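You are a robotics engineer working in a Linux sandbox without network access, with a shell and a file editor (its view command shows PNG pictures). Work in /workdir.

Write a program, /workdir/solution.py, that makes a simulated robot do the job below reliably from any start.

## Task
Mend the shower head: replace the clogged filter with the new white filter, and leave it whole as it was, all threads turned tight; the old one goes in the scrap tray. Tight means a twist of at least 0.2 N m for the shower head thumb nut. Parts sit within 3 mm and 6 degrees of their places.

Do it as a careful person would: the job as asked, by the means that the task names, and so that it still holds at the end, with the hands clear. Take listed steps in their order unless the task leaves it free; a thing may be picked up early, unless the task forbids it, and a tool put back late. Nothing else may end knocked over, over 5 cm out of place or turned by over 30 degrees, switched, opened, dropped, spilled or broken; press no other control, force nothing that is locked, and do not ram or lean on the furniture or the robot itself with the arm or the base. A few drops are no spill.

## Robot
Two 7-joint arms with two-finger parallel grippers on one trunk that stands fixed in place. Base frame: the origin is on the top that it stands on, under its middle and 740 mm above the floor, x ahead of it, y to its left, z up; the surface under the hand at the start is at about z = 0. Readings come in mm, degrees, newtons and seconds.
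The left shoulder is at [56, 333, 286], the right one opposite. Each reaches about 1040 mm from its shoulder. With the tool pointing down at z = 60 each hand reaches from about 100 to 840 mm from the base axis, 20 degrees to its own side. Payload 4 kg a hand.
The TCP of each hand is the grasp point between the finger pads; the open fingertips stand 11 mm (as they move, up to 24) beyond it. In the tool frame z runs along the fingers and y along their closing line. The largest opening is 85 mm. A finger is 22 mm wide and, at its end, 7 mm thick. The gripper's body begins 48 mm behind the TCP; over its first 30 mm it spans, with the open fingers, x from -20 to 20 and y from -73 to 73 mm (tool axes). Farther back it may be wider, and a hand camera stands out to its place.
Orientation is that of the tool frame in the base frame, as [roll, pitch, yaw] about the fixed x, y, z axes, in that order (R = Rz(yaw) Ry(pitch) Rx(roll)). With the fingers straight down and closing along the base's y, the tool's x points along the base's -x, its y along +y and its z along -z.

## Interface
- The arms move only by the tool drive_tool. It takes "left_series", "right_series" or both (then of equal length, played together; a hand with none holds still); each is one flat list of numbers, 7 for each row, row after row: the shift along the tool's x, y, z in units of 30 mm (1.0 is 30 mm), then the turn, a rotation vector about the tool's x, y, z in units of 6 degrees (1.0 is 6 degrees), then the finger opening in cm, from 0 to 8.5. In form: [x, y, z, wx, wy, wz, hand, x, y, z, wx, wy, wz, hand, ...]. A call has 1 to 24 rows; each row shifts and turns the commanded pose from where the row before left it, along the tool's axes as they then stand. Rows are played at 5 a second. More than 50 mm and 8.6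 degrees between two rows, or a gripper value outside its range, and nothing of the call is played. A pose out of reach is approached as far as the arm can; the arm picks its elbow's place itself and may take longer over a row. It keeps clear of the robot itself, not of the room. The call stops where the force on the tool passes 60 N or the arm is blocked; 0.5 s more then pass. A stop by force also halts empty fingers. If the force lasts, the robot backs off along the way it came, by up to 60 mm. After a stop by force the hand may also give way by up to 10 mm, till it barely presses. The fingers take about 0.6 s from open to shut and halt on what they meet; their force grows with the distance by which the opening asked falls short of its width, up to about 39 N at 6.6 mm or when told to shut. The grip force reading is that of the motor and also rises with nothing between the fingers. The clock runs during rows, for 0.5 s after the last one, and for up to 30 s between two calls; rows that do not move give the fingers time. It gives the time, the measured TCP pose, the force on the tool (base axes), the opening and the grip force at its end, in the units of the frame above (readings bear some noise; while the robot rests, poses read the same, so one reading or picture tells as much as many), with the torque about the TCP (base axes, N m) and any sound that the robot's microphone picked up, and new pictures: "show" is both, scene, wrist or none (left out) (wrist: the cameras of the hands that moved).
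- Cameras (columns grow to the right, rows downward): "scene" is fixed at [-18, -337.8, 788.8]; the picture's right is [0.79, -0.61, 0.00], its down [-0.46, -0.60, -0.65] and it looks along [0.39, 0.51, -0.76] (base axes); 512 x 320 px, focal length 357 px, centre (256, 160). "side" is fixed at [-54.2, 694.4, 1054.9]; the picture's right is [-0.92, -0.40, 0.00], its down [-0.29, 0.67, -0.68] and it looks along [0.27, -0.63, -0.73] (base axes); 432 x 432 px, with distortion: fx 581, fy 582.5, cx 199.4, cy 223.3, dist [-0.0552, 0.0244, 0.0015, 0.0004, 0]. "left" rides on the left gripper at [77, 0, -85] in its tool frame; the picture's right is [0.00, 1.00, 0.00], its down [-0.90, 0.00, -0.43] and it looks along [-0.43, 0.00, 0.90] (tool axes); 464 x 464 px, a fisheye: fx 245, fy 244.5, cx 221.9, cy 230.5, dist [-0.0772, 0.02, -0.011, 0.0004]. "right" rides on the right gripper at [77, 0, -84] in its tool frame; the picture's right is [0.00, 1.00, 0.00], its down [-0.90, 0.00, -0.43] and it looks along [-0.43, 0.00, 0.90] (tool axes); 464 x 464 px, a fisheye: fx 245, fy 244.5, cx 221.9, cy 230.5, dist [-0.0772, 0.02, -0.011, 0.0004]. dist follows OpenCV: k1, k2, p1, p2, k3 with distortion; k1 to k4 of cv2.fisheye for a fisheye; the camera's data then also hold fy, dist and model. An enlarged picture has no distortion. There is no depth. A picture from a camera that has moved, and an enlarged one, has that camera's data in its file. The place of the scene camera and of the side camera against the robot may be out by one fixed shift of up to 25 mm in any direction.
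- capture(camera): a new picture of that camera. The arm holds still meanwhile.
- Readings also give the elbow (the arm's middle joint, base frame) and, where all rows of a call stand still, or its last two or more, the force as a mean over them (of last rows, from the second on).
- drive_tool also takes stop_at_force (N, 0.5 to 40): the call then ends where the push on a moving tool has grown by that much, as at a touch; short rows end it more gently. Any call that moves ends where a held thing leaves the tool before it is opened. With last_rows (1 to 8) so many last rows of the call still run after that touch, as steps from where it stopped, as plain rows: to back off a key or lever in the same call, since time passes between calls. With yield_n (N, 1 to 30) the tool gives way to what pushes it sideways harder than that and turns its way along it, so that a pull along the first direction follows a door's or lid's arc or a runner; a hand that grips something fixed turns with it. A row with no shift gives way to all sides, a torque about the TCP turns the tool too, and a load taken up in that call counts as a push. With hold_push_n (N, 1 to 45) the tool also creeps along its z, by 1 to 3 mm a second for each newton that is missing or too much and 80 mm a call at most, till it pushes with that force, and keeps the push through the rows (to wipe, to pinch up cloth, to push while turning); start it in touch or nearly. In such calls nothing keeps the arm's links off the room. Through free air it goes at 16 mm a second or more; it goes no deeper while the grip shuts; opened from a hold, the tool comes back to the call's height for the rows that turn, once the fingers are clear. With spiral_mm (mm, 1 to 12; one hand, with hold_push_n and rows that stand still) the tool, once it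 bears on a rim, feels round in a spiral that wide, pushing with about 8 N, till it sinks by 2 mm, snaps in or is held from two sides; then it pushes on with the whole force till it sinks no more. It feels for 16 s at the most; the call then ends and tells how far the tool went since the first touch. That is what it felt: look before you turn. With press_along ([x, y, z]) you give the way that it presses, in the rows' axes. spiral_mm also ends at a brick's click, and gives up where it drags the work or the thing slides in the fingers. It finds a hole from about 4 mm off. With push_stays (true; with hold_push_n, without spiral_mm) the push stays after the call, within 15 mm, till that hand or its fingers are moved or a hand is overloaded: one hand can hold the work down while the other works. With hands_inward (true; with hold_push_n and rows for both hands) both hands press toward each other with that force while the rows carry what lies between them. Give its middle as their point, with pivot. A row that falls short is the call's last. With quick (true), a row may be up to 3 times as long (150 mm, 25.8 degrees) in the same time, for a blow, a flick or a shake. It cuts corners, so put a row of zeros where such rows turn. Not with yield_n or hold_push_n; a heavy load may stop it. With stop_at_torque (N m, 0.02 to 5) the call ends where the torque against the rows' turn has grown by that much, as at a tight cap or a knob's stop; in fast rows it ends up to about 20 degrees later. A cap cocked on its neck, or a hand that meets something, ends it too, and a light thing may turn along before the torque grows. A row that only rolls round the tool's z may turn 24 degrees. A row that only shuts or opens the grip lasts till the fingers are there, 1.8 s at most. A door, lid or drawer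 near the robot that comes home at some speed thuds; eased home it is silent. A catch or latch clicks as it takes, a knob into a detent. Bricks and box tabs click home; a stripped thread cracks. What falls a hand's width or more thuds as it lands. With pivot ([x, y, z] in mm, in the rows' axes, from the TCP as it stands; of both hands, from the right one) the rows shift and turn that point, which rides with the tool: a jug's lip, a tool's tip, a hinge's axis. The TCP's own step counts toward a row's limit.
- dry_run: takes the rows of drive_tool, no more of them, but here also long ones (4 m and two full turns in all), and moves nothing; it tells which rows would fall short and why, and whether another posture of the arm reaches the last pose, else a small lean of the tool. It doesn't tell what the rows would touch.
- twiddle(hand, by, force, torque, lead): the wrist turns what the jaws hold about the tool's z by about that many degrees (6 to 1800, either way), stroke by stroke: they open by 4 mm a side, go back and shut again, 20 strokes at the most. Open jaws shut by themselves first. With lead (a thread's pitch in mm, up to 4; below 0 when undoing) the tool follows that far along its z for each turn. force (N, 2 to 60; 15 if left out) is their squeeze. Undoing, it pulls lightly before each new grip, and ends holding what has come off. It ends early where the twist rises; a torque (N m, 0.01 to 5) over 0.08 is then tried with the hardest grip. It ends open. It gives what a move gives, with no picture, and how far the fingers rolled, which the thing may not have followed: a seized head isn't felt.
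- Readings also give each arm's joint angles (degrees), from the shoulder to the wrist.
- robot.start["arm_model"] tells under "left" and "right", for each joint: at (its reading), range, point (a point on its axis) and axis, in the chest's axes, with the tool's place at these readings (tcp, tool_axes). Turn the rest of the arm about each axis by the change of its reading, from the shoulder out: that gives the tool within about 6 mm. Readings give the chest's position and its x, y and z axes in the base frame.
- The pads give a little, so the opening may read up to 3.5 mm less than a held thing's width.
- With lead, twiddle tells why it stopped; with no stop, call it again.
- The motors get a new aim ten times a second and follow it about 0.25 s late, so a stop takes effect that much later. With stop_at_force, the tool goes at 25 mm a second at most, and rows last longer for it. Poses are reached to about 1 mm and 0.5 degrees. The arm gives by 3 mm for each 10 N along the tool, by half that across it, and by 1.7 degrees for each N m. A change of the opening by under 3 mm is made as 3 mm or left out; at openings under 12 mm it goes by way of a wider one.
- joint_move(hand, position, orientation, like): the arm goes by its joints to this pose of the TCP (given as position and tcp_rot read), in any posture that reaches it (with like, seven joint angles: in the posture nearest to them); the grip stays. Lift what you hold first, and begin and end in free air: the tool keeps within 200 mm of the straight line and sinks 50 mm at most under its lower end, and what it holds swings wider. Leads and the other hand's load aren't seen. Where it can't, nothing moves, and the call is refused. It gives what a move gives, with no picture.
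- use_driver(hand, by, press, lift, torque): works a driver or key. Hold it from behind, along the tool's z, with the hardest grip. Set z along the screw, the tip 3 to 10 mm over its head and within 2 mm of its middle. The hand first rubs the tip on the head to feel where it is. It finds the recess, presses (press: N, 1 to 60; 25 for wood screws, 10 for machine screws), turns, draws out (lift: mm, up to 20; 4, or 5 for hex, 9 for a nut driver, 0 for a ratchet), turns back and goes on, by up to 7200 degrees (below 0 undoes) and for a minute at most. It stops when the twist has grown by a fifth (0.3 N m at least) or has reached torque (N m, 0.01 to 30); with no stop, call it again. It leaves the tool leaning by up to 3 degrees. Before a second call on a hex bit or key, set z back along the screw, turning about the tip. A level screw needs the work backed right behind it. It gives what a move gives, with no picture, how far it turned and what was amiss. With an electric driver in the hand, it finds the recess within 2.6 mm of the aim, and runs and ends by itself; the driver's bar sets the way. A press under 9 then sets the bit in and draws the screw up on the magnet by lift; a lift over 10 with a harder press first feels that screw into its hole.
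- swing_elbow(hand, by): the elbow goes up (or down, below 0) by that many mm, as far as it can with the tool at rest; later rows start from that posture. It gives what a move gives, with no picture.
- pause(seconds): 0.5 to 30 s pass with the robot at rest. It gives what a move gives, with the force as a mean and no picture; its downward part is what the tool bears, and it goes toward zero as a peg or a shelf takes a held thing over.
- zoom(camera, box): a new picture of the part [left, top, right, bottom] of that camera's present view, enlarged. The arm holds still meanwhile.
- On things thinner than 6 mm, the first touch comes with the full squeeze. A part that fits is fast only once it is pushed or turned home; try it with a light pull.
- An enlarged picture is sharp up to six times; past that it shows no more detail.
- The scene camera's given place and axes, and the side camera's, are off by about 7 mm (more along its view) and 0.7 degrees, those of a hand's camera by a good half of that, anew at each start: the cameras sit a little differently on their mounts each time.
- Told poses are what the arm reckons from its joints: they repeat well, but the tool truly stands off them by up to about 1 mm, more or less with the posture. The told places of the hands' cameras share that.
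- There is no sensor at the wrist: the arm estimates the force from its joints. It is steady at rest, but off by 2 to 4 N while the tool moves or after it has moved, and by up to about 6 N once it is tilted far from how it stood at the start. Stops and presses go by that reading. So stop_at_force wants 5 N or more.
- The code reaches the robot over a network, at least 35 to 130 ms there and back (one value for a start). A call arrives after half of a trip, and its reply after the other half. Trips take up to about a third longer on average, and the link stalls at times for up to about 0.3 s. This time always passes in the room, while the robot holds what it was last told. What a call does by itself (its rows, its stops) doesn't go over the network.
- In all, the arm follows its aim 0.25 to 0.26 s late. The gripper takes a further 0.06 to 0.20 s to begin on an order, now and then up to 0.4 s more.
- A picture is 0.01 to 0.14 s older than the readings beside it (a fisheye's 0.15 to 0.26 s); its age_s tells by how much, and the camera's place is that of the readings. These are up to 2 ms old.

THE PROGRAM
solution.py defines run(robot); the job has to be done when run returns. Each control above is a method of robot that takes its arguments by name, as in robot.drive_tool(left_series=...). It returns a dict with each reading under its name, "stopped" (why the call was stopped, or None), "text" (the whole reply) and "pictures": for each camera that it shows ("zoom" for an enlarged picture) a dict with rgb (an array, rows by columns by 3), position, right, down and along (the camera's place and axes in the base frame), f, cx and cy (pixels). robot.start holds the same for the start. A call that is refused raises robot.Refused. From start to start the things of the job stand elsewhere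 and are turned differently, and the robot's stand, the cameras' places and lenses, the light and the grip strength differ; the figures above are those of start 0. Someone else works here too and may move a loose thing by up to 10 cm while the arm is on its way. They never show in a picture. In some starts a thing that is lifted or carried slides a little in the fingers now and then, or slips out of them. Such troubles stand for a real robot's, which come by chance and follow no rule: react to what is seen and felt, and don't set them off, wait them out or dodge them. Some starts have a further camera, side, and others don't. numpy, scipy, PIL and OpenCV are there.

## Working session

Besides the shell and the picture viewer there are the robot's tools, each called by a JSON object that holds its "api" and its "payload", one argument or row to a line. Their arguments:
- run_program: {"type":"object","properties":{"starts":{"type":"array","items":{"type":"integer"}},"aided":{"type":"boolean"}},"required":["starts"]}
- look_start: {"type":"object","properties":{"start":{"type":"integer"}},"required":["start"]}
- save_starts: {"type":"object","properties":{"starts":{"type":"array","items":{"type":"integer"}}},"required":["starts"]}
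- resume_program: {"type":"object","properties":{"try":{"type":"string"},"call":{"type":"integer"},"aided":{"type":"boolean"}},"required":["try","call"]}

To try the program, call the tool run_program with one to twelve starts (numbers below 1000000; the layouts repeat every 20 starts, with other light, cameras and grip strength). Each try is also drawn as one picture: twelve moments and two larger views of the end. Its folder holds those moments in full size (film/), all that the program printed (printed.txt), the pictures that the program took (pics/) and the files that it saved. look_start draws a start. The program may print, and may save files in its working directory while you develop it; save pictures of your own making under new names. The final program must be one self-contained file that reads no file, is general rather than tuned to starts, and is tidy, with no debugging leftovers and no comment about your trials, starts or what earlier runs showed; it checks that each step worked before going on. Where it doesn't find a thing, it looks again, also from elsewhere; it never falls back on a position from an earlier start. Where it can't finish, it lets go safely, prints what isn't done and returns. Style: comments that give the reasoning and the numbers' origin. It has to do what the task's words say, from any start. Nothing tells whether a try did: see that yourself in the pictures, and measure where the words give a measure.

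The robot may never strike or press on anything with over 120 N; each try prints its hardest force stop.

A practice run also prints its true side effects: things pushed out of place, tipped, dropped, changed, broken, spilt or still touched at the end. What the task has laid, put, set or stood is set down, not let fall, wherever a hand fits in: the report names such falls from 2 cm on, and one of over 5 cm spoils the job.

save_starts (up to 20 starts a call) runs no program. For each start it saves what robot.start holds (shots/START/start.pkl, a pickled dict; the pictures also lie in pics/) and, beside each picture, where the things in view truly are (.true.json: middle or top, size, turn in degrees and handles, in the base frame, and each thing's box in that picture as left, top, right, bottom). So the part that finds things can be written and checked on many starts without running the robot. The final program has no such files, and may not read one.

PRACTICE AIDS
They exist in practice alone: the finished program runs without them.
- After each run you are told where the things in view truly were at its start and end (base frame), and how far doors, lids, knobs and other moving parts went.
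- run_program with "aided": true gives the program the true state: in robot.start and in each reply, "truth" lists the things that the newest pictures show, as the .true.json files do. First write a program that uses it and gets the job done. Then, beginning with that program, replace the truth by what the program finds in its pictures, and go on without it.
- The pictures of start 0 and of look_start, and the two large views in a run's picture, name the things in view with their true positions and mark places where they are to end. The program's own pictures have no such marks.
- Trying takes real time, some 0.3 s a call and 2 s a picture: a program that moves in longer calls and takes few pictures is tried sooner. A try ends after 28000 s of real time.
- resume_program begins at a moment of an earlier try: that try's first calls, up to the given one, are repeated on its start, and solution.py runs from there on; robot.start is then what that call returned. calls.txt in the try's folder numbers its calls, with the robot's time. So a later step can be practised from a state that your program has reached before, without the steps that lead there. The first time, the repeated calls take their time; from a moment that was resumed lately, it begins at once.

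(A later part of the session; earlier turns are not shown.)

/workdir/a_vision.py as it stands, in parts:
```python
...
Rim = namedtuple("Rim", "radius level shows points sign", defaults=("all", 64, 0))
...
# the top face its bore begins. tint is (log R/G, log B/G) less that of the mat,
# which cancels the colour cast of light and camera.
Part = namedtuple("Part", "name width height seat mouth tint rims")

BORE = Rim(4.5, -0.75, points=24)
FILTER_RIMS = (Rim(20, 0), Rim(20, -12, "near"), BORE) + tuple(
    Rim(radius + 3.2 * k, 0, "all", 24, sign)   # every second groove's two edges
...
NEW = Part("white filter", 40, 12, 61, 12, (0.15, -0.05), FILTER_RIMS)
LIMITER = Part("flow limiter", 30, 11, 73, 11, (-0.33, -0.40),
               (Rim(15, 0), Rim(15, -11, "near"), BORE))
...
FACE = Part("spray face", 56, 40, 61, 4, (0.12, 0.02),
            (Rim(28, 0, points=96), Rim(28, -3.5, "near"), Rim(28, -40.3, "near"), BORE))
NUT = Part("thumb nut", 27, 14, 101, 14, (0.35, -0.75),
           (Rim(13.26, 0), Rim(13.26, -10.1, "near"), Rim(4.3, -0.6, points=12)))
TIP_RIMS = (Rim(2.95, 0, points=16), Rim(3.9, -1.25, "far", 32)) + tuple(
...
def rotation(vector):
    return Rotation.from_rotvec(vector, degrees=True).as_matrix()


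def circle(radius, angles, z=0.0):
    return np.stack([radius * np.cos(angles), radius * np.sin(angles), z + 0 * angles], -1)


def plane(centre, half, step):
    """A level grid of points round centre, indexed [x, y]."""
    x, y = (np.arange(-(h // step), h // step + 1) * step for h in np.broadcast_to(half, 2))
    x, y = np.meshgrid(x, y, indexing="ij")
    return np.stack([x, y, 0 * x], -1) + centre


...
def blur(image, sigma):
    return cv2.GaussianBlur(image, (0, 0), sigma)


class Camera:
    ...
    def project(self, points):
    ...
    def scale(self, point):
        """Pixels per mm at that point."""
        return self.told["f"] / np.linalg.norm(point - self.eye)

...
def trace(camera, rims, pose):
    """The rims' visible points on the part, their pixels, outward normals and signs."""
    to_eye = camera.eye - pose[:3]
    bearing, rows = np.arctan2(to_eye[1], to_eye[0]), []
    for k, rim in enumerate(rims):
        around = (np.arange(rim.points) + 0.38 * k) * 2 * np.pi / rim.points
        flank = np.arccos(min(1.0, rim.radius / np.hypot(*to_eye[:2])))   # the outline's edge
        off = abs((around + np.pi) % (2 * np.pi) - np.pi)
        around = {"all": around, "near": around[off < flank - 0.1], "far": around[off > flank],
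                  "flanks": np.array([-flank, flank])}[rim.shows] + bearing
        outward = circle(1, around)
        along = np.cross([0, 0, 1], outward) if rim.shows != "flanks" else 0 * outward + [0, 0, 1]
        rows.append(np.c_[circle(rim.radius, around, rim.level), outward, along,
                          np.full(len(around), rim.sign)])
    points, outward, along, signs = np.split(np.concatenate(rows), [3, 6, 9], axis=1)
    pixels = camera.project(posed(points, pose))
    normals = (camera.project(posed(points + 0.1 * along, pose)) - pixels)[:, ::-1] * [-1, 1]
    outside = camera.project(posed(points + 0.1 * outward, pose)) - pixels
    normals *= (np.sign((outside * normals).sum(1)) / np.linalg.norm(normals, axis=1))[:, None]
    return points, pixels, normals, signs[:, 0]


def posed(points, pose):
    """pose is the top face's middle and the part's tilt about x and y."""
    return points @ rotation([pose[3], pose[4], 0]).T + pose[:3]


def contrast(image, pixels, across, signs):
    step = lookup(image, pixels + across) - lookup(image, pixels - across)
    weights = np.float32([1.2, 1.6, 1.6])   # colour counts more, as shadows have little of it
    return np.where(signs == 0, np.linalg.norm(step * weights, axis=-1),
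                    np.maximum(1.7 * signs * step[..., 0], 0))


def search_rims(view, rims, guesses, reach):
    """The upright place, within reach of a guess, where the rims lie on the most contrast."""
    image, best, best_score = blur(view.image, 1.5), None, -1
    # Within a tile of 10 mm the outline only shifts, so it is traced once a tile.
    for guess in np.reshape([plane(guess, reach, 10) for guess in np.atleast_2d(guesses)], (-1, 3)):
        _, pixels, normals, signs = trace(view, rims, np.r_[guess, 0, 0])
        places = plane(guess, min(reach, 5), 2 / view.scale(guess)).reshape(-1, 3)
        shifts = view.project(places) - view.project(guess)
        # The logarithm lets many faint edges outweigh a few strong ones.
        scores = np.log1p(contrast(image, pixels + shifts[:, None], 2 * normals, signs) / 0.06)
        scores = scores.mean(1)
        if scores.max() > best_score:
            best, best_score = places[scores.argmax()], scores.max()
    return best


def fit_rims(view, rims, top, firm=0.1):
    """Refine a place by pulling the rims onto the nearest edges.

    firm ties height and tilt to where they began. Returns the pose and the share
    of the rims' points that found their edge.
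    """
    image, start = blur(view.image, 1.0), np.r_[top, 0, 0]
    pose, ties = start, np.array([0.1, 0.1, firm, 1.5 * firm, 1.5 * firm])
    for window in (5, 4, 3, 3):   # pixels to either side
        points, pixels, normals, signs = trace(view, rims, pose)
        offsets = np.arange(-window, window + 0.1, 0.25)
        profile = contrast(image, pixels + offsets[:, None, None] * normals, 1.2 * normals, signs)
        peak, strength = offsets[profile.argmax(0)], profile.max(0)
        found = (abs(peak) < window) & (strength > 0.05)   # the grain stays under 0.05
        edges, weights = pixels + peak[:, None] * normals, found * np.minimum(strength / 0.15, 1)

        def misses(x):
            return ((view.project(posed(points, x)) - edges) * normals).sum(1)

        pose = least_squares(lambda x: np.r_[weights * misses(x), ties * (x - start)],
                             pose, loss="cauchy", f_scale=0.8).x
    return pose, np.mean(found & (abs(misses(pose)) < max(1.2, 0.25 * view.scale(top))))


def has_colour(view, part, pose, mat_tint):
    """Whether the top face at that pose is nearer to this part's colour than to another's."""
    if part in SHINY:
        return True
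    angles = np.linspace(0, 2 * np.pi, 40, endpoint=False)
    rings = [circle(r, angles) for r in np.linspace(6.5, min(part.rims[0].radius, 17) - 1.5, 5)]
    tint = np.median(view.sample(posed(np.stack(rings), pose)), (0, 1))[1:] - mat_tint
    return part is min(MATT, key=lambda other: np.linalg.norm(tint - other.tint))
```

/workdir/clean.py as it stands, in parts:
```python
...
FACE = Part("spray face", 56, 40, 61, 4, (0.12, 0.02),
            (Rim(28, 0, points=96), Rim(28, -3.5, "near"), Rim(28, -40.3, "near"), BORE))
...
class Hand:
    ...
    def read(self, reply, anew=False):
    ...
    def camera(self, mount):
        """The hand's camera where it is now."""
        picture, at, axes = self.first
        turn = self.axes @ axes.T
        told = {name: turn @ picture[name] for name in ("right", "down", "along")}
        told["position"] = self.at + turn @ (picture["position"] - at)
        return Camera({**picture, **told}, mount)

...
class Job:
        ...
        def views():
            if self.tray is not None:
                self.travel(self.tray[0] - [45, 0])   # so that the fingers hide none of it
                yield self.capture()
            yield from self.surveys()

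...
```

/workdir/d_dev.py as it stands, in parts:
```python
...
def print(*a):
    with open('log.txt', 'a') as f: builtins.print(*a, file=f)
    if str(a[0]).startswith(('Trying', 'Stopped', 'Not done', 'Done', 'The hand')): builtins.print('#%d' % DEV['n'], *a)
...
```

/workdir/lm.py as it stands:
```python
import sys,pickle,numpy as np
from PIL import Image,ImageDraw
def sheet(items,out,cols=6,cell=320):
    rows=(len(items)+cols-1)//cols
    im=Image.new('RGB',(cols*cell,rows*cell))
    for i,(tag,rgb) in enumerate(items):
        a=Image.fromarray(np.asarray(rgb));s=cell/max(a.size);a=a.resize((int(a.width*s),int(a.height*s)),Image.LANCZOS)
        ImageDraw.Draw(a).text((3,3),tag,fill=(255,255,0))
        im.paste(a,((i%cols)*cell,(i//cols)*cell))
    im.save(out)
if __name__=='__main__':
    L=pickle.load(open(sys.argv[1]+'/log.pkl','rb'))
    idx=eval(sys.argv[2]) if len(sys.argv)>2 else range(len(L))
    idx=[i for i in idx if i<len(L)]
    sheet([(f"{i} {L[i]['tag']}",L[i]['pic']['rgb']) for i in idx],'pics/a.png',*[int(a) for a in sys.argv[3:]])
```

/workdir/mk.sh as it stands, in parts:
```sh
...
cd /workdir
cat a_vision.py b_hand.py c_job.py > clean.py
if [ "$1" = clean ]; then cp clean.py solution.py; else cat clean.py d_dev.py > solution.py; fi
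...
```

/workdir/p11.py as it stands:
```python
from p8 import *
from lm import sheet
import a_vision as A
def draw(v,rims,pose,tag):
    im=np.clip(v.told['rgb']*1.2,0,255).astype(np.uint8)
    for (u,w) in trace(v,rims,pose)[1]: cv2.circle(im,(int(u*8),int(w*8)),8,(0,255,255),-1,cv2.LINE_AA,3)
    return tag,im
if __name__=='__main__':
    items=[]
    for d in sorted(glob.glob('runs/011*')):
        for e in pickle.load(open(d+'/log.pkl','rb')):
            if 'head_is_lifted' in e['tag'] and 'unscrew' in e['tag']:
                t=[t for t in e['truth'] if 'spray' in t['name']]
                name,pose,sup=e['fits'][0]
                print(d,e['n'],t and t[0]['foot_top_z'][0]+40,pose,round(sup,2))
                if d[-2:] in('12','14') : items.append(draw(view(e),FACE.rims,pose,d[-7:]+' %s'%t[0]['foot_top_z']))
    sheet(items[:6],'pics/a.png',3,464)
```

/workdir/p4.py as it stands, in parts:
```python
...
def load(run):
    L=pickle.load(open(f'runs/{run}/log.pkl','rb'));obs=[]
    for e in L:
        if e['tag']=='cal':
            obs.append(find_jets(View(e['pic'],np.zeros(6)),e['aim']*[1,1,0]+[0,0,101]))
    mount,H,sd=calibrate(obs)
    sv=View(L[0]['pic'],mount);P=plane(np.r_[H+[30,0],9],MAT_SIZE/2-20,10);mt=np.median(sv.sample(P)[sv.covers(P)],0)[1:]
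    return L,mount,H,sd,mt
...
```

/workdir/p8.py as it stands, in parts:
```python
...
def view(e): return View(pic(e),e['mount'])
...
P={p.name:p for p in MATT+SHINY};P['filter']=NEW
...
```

View /workdir/pics/a.png

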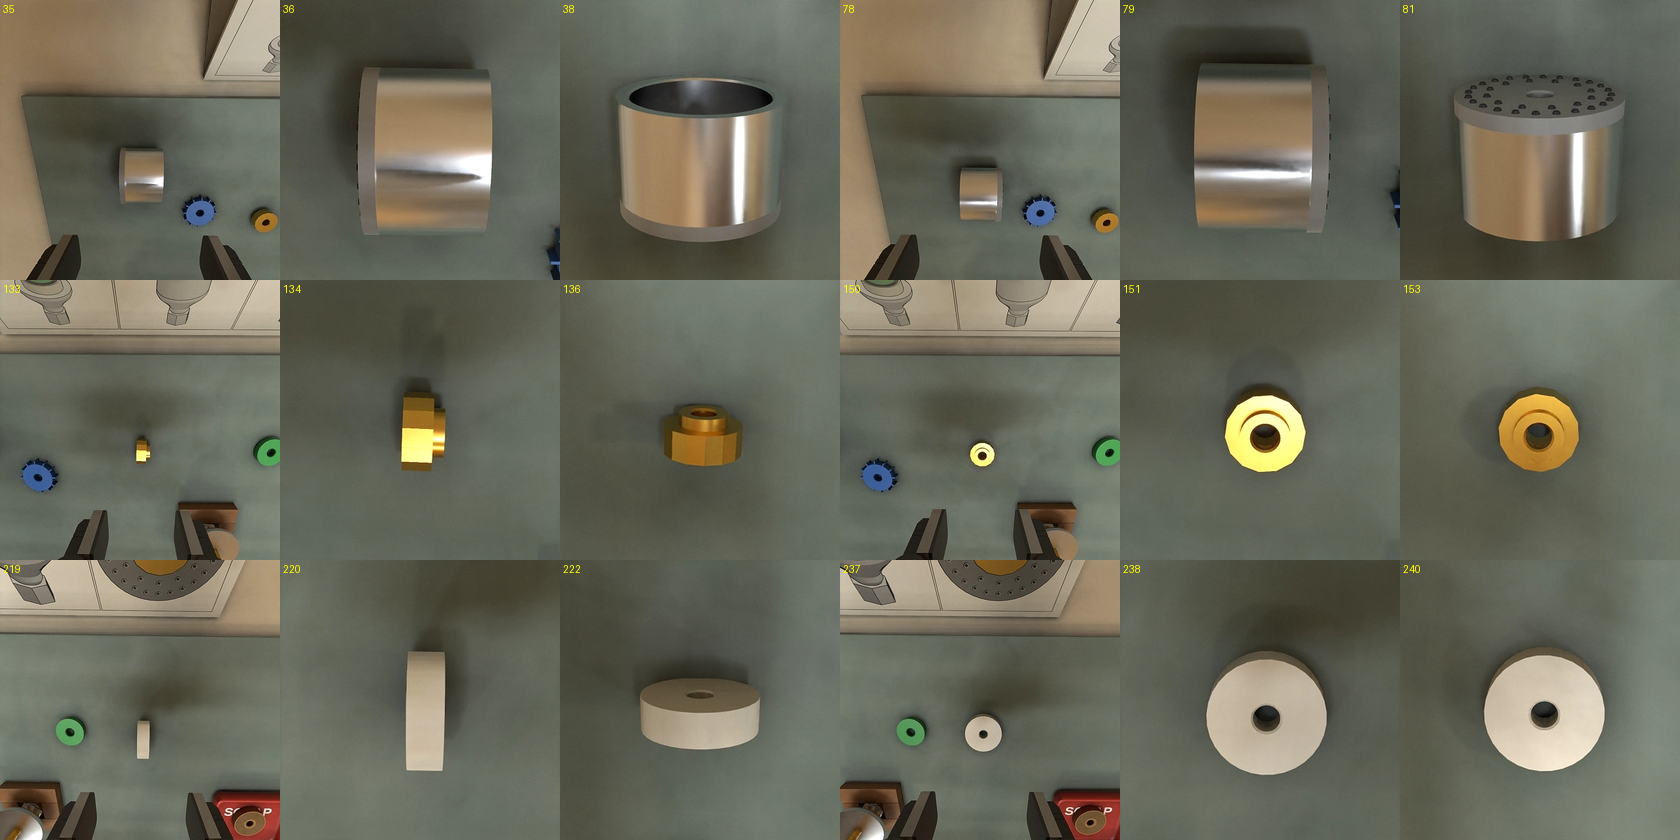

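```bash
cd /workdir && python3 - <<'EOF'
def sub(s,a,b):
    assert s.count(a)==1,(s.count(a),a); return s.replace(a,b)
s=open('a_vision.py').read()
s=sub(s,'''# which cancels the colour cast of light and camera.
Part = namedtuple("Part", "name width height seat mouth tint rims")
''','''# which cancels the colour cast of light and camera. under is the rims that it shows
# upside down, unless both of its ends are alike.
Part = namedtuple("Part", "name width height seat mouth tint rims under", defaults=[None])
''')
a=s.index('FILTER_RIMS = ');b=s.index('LIMITER = ')
s=s[:a]+'''DISC = Rim(20, 0), Rim(20, -12, "near"), BORE
GROOVES = tuple(Rim(radius + 3.2 * k, 0, "all", 24, sign)   # every second one's two edges
                for k in range(4) for radius, sign in ((8, -1), (8.85, 1)))
OLD = Part("clogged filter", 40, 12, 61, 12, (0.37, -0.30), DISC + GROOVES, DISC)
NEW = Part("white filter", 40, 12, 61, 12, (0.15, -0.05), DISC + GROOVES, DISC)
'''+s[b:]
s=sub(s,'''Rim(28, -40.3, "near"), BORE))''','''Rim(28, -40.3, "near"), BORE),
            (Rim(27.7, 0, points=96), Rim(24, 0), Rim(28, -36.5, "near"), Rim(28, -40, "near")))''')
s=sub(s,'''Rim(4.3, -0.6, points=12)))''','''Rim(4.3, -0.6, points=12)),
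           (Rim(13.26, -4), Rim(13.26, -14, "near"), Rim(4.3, -0.6, points=12), Rim(8, 0)))''')
s=sub(s,'''    to_eye = camera.eye - pose[:3]
    bearing, rows = np.arctan2(to_eye[1], to_eye[0]), []
    for k, rim in enumerate(rims):
''','''    to_eye = (camera.eye - pose[:3]) @ rotation([pose[3], pose[4], 0])
    bearing, rows = np.arctan2(to_eye[1], to_eye[0]), []
    if to_eye[2] < 0:   # from behind the top face, only the near side of the outer rims shows
        rims = [rim._replace(shows=rim.shows.replace("all", "near"))
                for rim in rims if rim.radius >= rims[0].radius]
    for k, rim in enumerate(rims):
''')
a=s.index('def search_rims(');b=s.index('def has_colour(')
s=s[:a]+'''def search_rims(view, rims, guesses, reach):
    """The pose where the rims lie on the most contrast, within a level shift of a guess.

    A guess is a pose, or only the place of an upright part.
    """
    image, best, best_score = blur(view.image, 1.5), None, -1
    # Within a tile of 10 mm the outline only shifts, so it is traced once a tile.
    for guess, tile in itertools.product(np.atleast_2d(guesses), plane(0, reach, 10).reshape(-1, 3)):
        top, tilt = guess[:3] + tile, np.r_[guess, 0, 0][3:5]
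        _, pixels, normals, signs = trace(view, rims, np.r_[top, tilt])
        places = plane(top, min(reach, 5), 2 / view.scale(top)).reshape(-1, 3)
        shifts = view.project(places) - view.project(top)
        # The logarithm lets many faint edges outweigh a few strong ones.
        scores = np.log1p(contrast(image, pixels + shifts[:, None], 2 * normals, signs) / 0.06)
        scores = scores.mean(1)
        if scores.max() > best_score:
            best, best_score = np.r_[places[scores.argmax()], tilt], scores.max()
    return best


Fit = namedtuple("Fit", "pose support lead")


def fit_rims(view, rims, start, firm=0.1):
    """Refine a pose by pulling the rims onto the nearest edges.

    firm ties height and tilt to where they began. support is the share of the rims'
    points that found their edge, and lead by how many they outnumber the rest.
    """
    image = blur(view.image, 1.0)
    pose, ties = start, np.array([0.1, 0.1, firm, 1.5 * firm, 1.5 * firm])
    for window in (5, 4, 3, 3):   # pixels to either side
        points, pixels, normals, signs = trace(view, rims, pose)
        offsets = np.arange(-window, window + 0.1, 0.25)
        profile = contrast(image, pixels + offsets[:, None, None] * normals, 1.2 * normals, signs)
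        peak, strength = offsets[profile.argmax(0)], profile.max(0)
        found = (abs(peak) < window) & (strength > 0.05)   # the grain stays under 0.05
        edges, weights = pixels + peak[:, None] * normals, found * np.minimum(strength / 0.15, 1)

        def misses(x):
            return ((view.project(posed(points, x)) - edges) * normals).sum(1)

        pose = least_squares(lambda x: np.r_[weights * misses(x), ties * (x - start)],
                             pose, loss="cauchy", f_scale=0.8).x
    found &= abs(misses(pose)) < max(1.2, 0.25 * view.scale(pose[:3]))
    return Fit(pose, found.mean(), found.sum() - (~found).sum())


def match(view, rims, guesses, reach, firm=0.1):
    return fit_rims(view, rims, search_rims(view, rims, guesses, reach), firm)


def with_flanks(rims):
    """These rims and the straight outline between them, which is most of a lying part's."""
    outer = [rim.level for rim in rims if rim.radius >= rims[0].radius]
    return rims + tuple(Rim(rims[0].radius, level, "flanks")
                        for level in np.arange(min(outer) + 1, max(outer) - 1, 1.5))


def resting_poses(part, foot):
    """The ways in which a part can rest with its middle over foot: flat, leaning or lying."""
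    poses = []
    for tilt in range(0, 91, 15):
        sin, cos = np.sin(np.radians(tilt)), np.cos(np.radians(tilt))
        centre = foot + [0, 0, (part.width * sin + part.height * cos) / 2]
        for turn in circle(tilt, np.linspace(0, 2 * np.pi, int(35 * sin) + 1, endpoint=False)):
            poses.append(np.r_[centre + rotation(turn)[:, 2] * part.height / 2, turn[:2]])
    return poses


'''+s[b:]
open('a_vision.py','w').write(s)
EOF
cat > p17.py <<'EOF'
from p8 import *
from p11 import draw
from lm import sheet
import time
def axis_of(pose): return rotation([pose[3],pose[4],0])[:,2]
def plain(part):
    r=part.rims[0].radius;h=10 if part is NUT else part.height
    return with_flanks((Rim(r,0),Rim(r,-h,'near')))
def fallen(part,views,foot):
    t=time.time()
    c=match(views[0],plain(part),resting_poses(part,foot),15)
    out=[]
    for rims in filter(None,(part.rims,part.under)):
        pose=c.pose;fs=[]
        for v in views[1:]:
            f=match(v,with_flanks(rims),[pose],4);pose=f.pose;fs.append(f)
        out.append((rims,fs))
    return c,out,time.time()-t
if __name__=='__main__':
    rng=np.random.default_rng(0);it=[]
    for run in sys.argv[1].split(','):
        L=[e for e in pickle.load(open(f'runs/{run}/log.pkl','rb')) if e['tag'][-2]=='shots']
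        log=open(f'runs/{run}/printed.txt').read()
        for k in range(0,len(L),3):
            import re
            m=re.search(r'#%d (\w+ \w+) '%L[k+2]['n'],log);part=P[m[1]]
            t=[t for e in L[k:k+3] for t in e['truth'] if part.name in t['name']][0]
            vs=[view(e) for e in L[k:k+3]]
            foot=np.r_[t['centre'][:2]+rng.uniform(-9,9,2),9]
            c,out,dt=fallen(part,vs,foot)
            rims,fs=max(out,key=lambda o:sum(f.lead for f in o[1]));pose=fs[-1].pose;a=axis_of(pose)
            print(run[:3],L[k]['n'],'%-14s'%part.name,'tilt',t['tilt'],'coarse %.2f'%c.support,'|',*['%.2f/%d'%(f.support,f.lead) for o in out for f in o[1]],'| err',posed(np.array([0,0,-part.height/2]),pose)-t['centre'],'tilt %.0f'%np.degrees(np.arccos(a[2]*(-1 if rims is part.under else 1))),'b %.0f'%np.degrees(np.arctan2(a[1],a[0])),'%.1fs'%dt)
            it+=[draw(vs[1],with_flanks(rims),fs[0].pose,str(L[k]['n'])),draw(vs[2],with_flanks(rims),pose,'')]
    if len(sys.argv)>2: sheet([it[2*i+j] for i in eval(sys.argv[2]) for j in(0,1)],'pics/a.png',6,280)
EOF
python3 p17.py 015_start20 "range(12)"
```

```text
015 35 spray face     tilt 90 coarse 0.73 | 0.74/72 0.56/18 0.69/56 0.61/32 | err [ 1.03  1.94 -4.86] tilt 88 b 90 3.0s
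015 58 spray face     tilt 180 coarse 0.80 | 0.71/90 0.69/84 0.80/152 0.76/134 | err [ 1.01 -1.76  1.71] tilt 180 b -136 2.8s
015 78 spray face     tilt 90 coarse 0.85 | 0.62/37 0.58/35 0.62/37 0.53/18 | err [ 1.32 -0.9  -0.98] tilt 90 b -90 2.9s
015 100 spray face     tilt 0 coarse 0.90 | 0.76/112 0.76/112 0.60/50 0.60/50 | err [ 1.45 -0.69  0.01] tilt 0 b 176 2.9s
015 133 thumb nut      tilt 90 coarse 0.81 | 0.99/68 0.94/62 0.99/68 0.94/62 | err [ 0.03 -1.09 -1.06] tilt 90 b 88 1.3s
015 150 thumb nut      tilt 180 coarse 1.00 | 0.62/26 0.64/30 0.52/5 0.48/-6 | err [ 0.35  1.32 -7.18] tilt 17 b -76 1.3s
015 167 thumb nut      tilt 0 coarse 1.00 | 0.77/62 0.79/66 0.49/-4 0.48/-8 | err [ 0.91 -1.97  2.18] tilt 2 b 129 1.3s
015 183 thumb nut      tilt 90 coarse 0.79 | 0.86/85 0.74/55 0.99/68 0.70/73 | err [ 0.61 -1.32 -0.41] tilt 90 b -90 1.3s
015 219 white filter   tilt 90 coarse 1.00 | 1.00/71 0.37/-82 1.00/71 0.90/104 | err [ 0.33 -1.43  0.31] tilt 90 b -90 1.4s
015 237 white filter   tilt 180 coarse 1.00 | 0.23/-164 0.39/-72 0.62/28 0.98/120 | err [-0.16 -1.81 -0.15] tilt 180 b -155 1.4s
015 255 white filter   tilt 90 coarse 1.00 | 1.00/71 0.97/67 1.00/71 0.97/67 | err [-0.23 -1.57  0.21] tilt 90 b 90 1.3s
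015 273 white filter   tilt 0 coarse 0.81 | 0.99/314 1.00/316 0.98/120 0.99/124 | err [-0.08 -1.01 -0.63] tilt 0 b -122 1.3s
```

```bash
cd /workdir && python3 - <<'EOF'
import p17
from p17 import *
L=[e for e in pickle.load(open(f'runs/015_start20/log.pkl','rb')) if e['tag'][-2]=='shots']
it=[]
for k,part in ((0,FACE),(3,FACE),(6,FACE),(15,NUT)):
    t=[t for e in L[k:k+3] for t in e['truth'] if part.name in t['name']][0]
    vs=[view(e) for e in L[k:k+3]]
    c,out,dt=fallen(part,vs,np.r_[t['centre'][:2],9])
    rims,fs=max(out,key=lambda o:sum(f.lead for f in o[1])) if part is FACE else out[1]
    it+=[draw(vs[1],with_flanks(rims),fs[0].pose,''),draw(vs[2],with_flanks(rims),fs[1].pose,'')]
sheet(it,'pics/a.png',4,464)
EOF
```

```text
(no output)
```

View /workdir/pics/a.png

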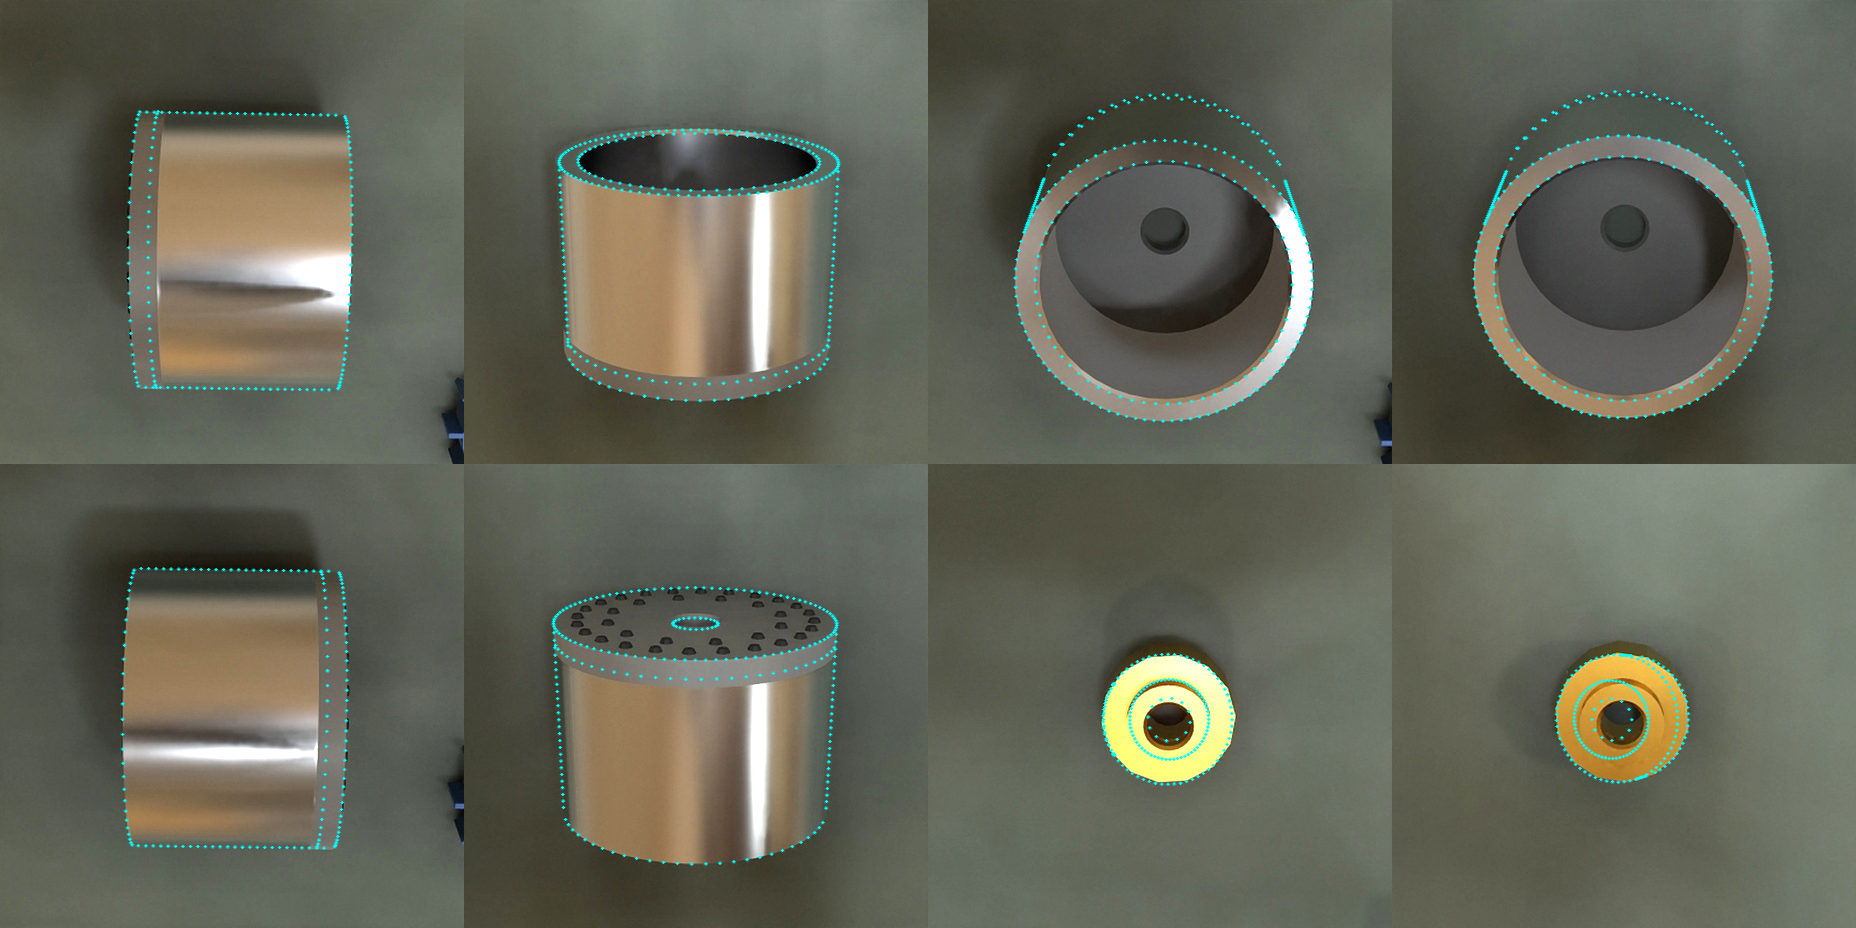

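```bash
cd /workdir && cat > p18.py <<'EOF'
from p17 import *
L=[e for e in pickle.load(open(f'runs/015_start20/log.pkl','rb')) if e['tag'][-2]=='shots']
def scan(samples,rim,rs,ls):
    T=np.zeros((len(rs),len(ls)))
    for v,pose in samples:
        im=blur(v.image,1)
        for i,r in enumerate(rs):
            for j,l in enumerate(ls):
                _,px,n,s=trace(v,(Rim(1,0,points=1),rim._replace(radius=r,level=l)),pose)
                T[i,j]+=np.log1p(contrast(im,px[None],1.2*n,s)/.06).mean()/len(samples)
    print(rim,'\n   ',ls);[print('%.2f'%r,t) for r,t in zip(rs,T)]
# inverted nut
S=[]
for k in (16,17):
    v=view(L[k]);f=match(v,NUT.rims[:2],[[428,189,19]],5,firm=30);S.append((v,f.pose));print(f)
scan(S,Rim(8,0,'near'),np.arange(7,9.1,.25),np.arange(-1,5.1,.5))
scan(S,Rim(4,0),np.arange(3.5,5.1,.25),np.arange(2,5.1,.5))
S=[]
for k in (4,5):
    v=view(L[k]);f=match(v,(Rim(27.6,0,points=96),),[[449,379,49]],5,firm=30);S.append((v,f.pose));print(f)
scan(S,Rim(24,0),np.arange(22.75,24.3,.25),np.array([-1,-.5,0]))
scan(S,Rim(27.6,0),np.arange(27,28.3,.25),np.array([0]))
scan(S,Rim(4,0),np.arange(4,5.1,.25),np.arange(-38,-33,.5))
S=[]
for k in (10,11):
    v=view(L[k]);f=match(v,FACE.rims,[[448,379,49]],5,firm=30);S.append((v,f.pose));print(f)
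scan(S,Rim(28,0,'near'),np.array([27.5,28]),np.arange(-7,0,.5))
S=[]
for k,b in ((1,90),(7,-90),(8,-90)):
    v=view(L[k]);turn=90*np.array([-np.sin(np.radians(b)),0]);c=np.array([452 if k==1 else 431,379,37.]);rims=with_flanks((Rim(28,0),Rim(27.6,-40,'near')))
    f=match(v,rims,[np.r_[c+[0,20*np.sign(b),0],turn]],5,firm=30);S.append((v,f.pose));print(f)
scan(S,Rim(28,0,'near'),np.array([27.5,28]),np.arange(-7,0,.5))
scan(S,Rim(28,0,'near'),np.array([27.5,28]),np.arange(-42,-38,.5))
EOF
python3 p18.py
```

```text
Fit(pose=array([428.27, 189.35,  19.  ,   0.  ,   0.  ]), support=np.float64(0.7666666666666667), lead=np.int64(48))
Fit(pose=array([428.7 , 188.31,  19.  ,   0.  ,   0.  ]), support=np.float64(0.8555555555555555), lead=np.int64(64))
Rim(radius=8, level=0, shows='near', points=64, sign=0) 
    [-1.  -0.5  0.   0.5  1.   1.5  2.   2.5  3.   3.5  4.   4.5  5. ]
7.00 [2.01 1.73 1.36 0.93 0.59 0.44 0.36 0.31 0.29 0.3  0.32 0.31 0.3 ]
7.25 [2.38 2.29 2.09 1.78 1.36 0.91 0.57 0.43 0.35 0.31 0.3  0.32 0.31]
7.50 [2.35 2.52 2.54 2.43 2.19 1.83 1.4  0.91 0.61 0.46 0.39 0.34 0.33]
7.75 [2.11 2.15 2.54 2.72 2.75 2.64 2.38 1.96 1.45 0.94 0.62 0.5  0.42]
8.00 [2.68 2.34 1.91 2.16 2.62 2.85 2.92 2.85 2.6  2.21 1.64 1.05 0.72]
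8.25 [2.86 2.8  2.62 2.24 1.54 1.88 2.52 2.82 2.94 2.89 2.7  2.35 1.84]
8.50 [2.43 2.75 2.94 2.98 2.83 2.47 1.82 1.49 2.   2.49 2.73 2.76 2.63]
8.75 [1.44 1.81 2.24 2.59 2.82 2.9  2.82 2.52 2.02 1.97 2.13 2.35 2.47]
9.00 [0.97 1.08 1.22 1.54 1.95 2.3  2.55 2.66 2.61 2.35 2.05 2.12 2.22]
Rim(radius=4, level=0, shows='all', points=64, sign=0) 
    [2.  2.5 3.  3.5 4.  4.5 5. ]
3.50 [1.76 1.51 1.44 1.47 1.5  1.53 1.56]
3.75 [2.03 2.07 2.04 1.95 1.83 1.79 1.82]
4.00 [2.41 2.43 2.33 2.2  2.19 2.13 1.99]
4.25 [2.39 2.34 2.5  2.58 2.47 2.28 2.15]
4.50 [2.54 2.59 2.51 2.43 2.44 2.37 2.3 ]
4.75 [2.58 2.61 2.55 2.45 2.31 2.48 2.64]
5.00 [2.14 2.36 2.53 2.71 2.89 2.84 2.66]
Fit(pose=array([450.28, 379.53,  51.95,   0.  ,  -0.  ]), support=np.float64(1.0), lead=np.int64(96))
Fit(pose=array([449.92, 377.75,  51.86,  -0.  ,  -0.  ]), support=np.float64(1.0), lead=np.int64(96))
Rim(radius=24, level=0, shows='all', points=64, sign=0) 
    [-1.  -0.5  0. ]
22.75 [1.18 1.27 1.31]
23.00 [1.69 1.73 1.59]
23.25 [1.68 1.57 1.39]
23.50 [1.73 1.43 1.33]
23.75 [1.57 1.68 1.78]
24.00 [1.35 1.54 1.59]
24.25 [0.95 0.91 0.83]
Rim(radius=27.6, level=0, shows='all', points=64, sign=0) 
    [0]
27.00 [0.59]
27.25 [1.47]
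27.50 [2.17]
27.75 [2.1]
28.00 [1.32]
28.25 [0.7]
Rim(radius=4, level=0, shows='all', points=64, sign=0) 
    [-38.  -37.5 -37.  -36.5 -36.  -35.5 -35.  -34.5 -34.  -33.5]
4.00 [1.09 0.99 0.9  0.85 0.76 0.8  0.94 1.06 1.13 1.13]
4.25 [1.38 1.26 1.08 0.96 1.02 1.14 1.2  1.19 1.14 1.08]
4.50 [1.36 1.31 1.34 1.41 1.39 1.31 1.26 1.19 1.12 1.12]
4.75 [1.21 1.46 1.62 1.67 1.61 1.46 1.29 1.2  1.23 1.27]
5.00 [1.21 1.38 1.53 1.62 1.64 1.64 1.64 1.6  1.49 1.36]
Fit(pose=array([448.82, 380.05,  49.  ,   0.  ,  -0.  ]), support=np.float64(0.8048780487804879), lead=np.int64(100))
Fit(pose=array([449.36, 379.32,  49.  ,   0.  ,  -0.  ]), support=np.float64(0.7621951219512195), lead=np.int64(86))
Rim(radius=28, level=0, shows='near', points=64, sign=0) 
    [-7.  -6.5 -6.  -5.5 -5.  -4.5 -4.  -3.5 -3.  -2.5 -2.  -1.5 -1.  -0.5]
27.50 [1.25 1.19 1.13 1.08 1.08 1.16 1.33 1.5  1.62 1.65 1.58 1.4  1.14 0.83]
28.00 [0.89 1.01 1.13 1.22 1.26 1.24 1.18 1.11 1.06 1.07 1.19 1.43 1.65 1.8 ]
Fit(pose=array([451.77, 399.66,  37.  , -90.  ,   0.  ]), support=np.float64(0.9629629629629629), lead=np.int64(25))
Fit(pose=array([432.36, 359.93,  37.  ,  90.  ,  -0.  ]), support=np.float64(0.9629629629629629), lead=np.int64(25))
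Fit(pose=array([432.14, 358.99,  37.01,  90.  ,  -0.  ]), support=np.float64(0.7608695652173914), lead=np.int64(48))
Rim(radius=28, level=0, shows='near', points=64, sign=0) 
    [-7.  -6.5 -6.  -5.5 -5.  -4.5 -4.  -3.5 -3.  -2.5 -2.  -1.5 -1.  -0.5]
27.50 [0.27 0.32 0.41 0.89 1.28 0.63 0.28 0.24 0.23 0.24 0.21 0.22 0.25 0.65]
28.00 [0.29 0.31 0.35 0.83 1.37 0.7  0.33 0.29 0.28 0.26 0.25 0.25 0.24 0.57]
Rim(radius=28, level=0, shows='near', points=64, sign=0) 
    [-42.  -41.5 -41.  -40.5 -40.  -39.5 -39.  -38.5]
27.50 [0.3  0.39 0.62 1.42 1.71 0.64 0.33 0.32]
28.00 [0.3  0.31 0.4  1.05 1.75 0.96 0.37 0.31]
```

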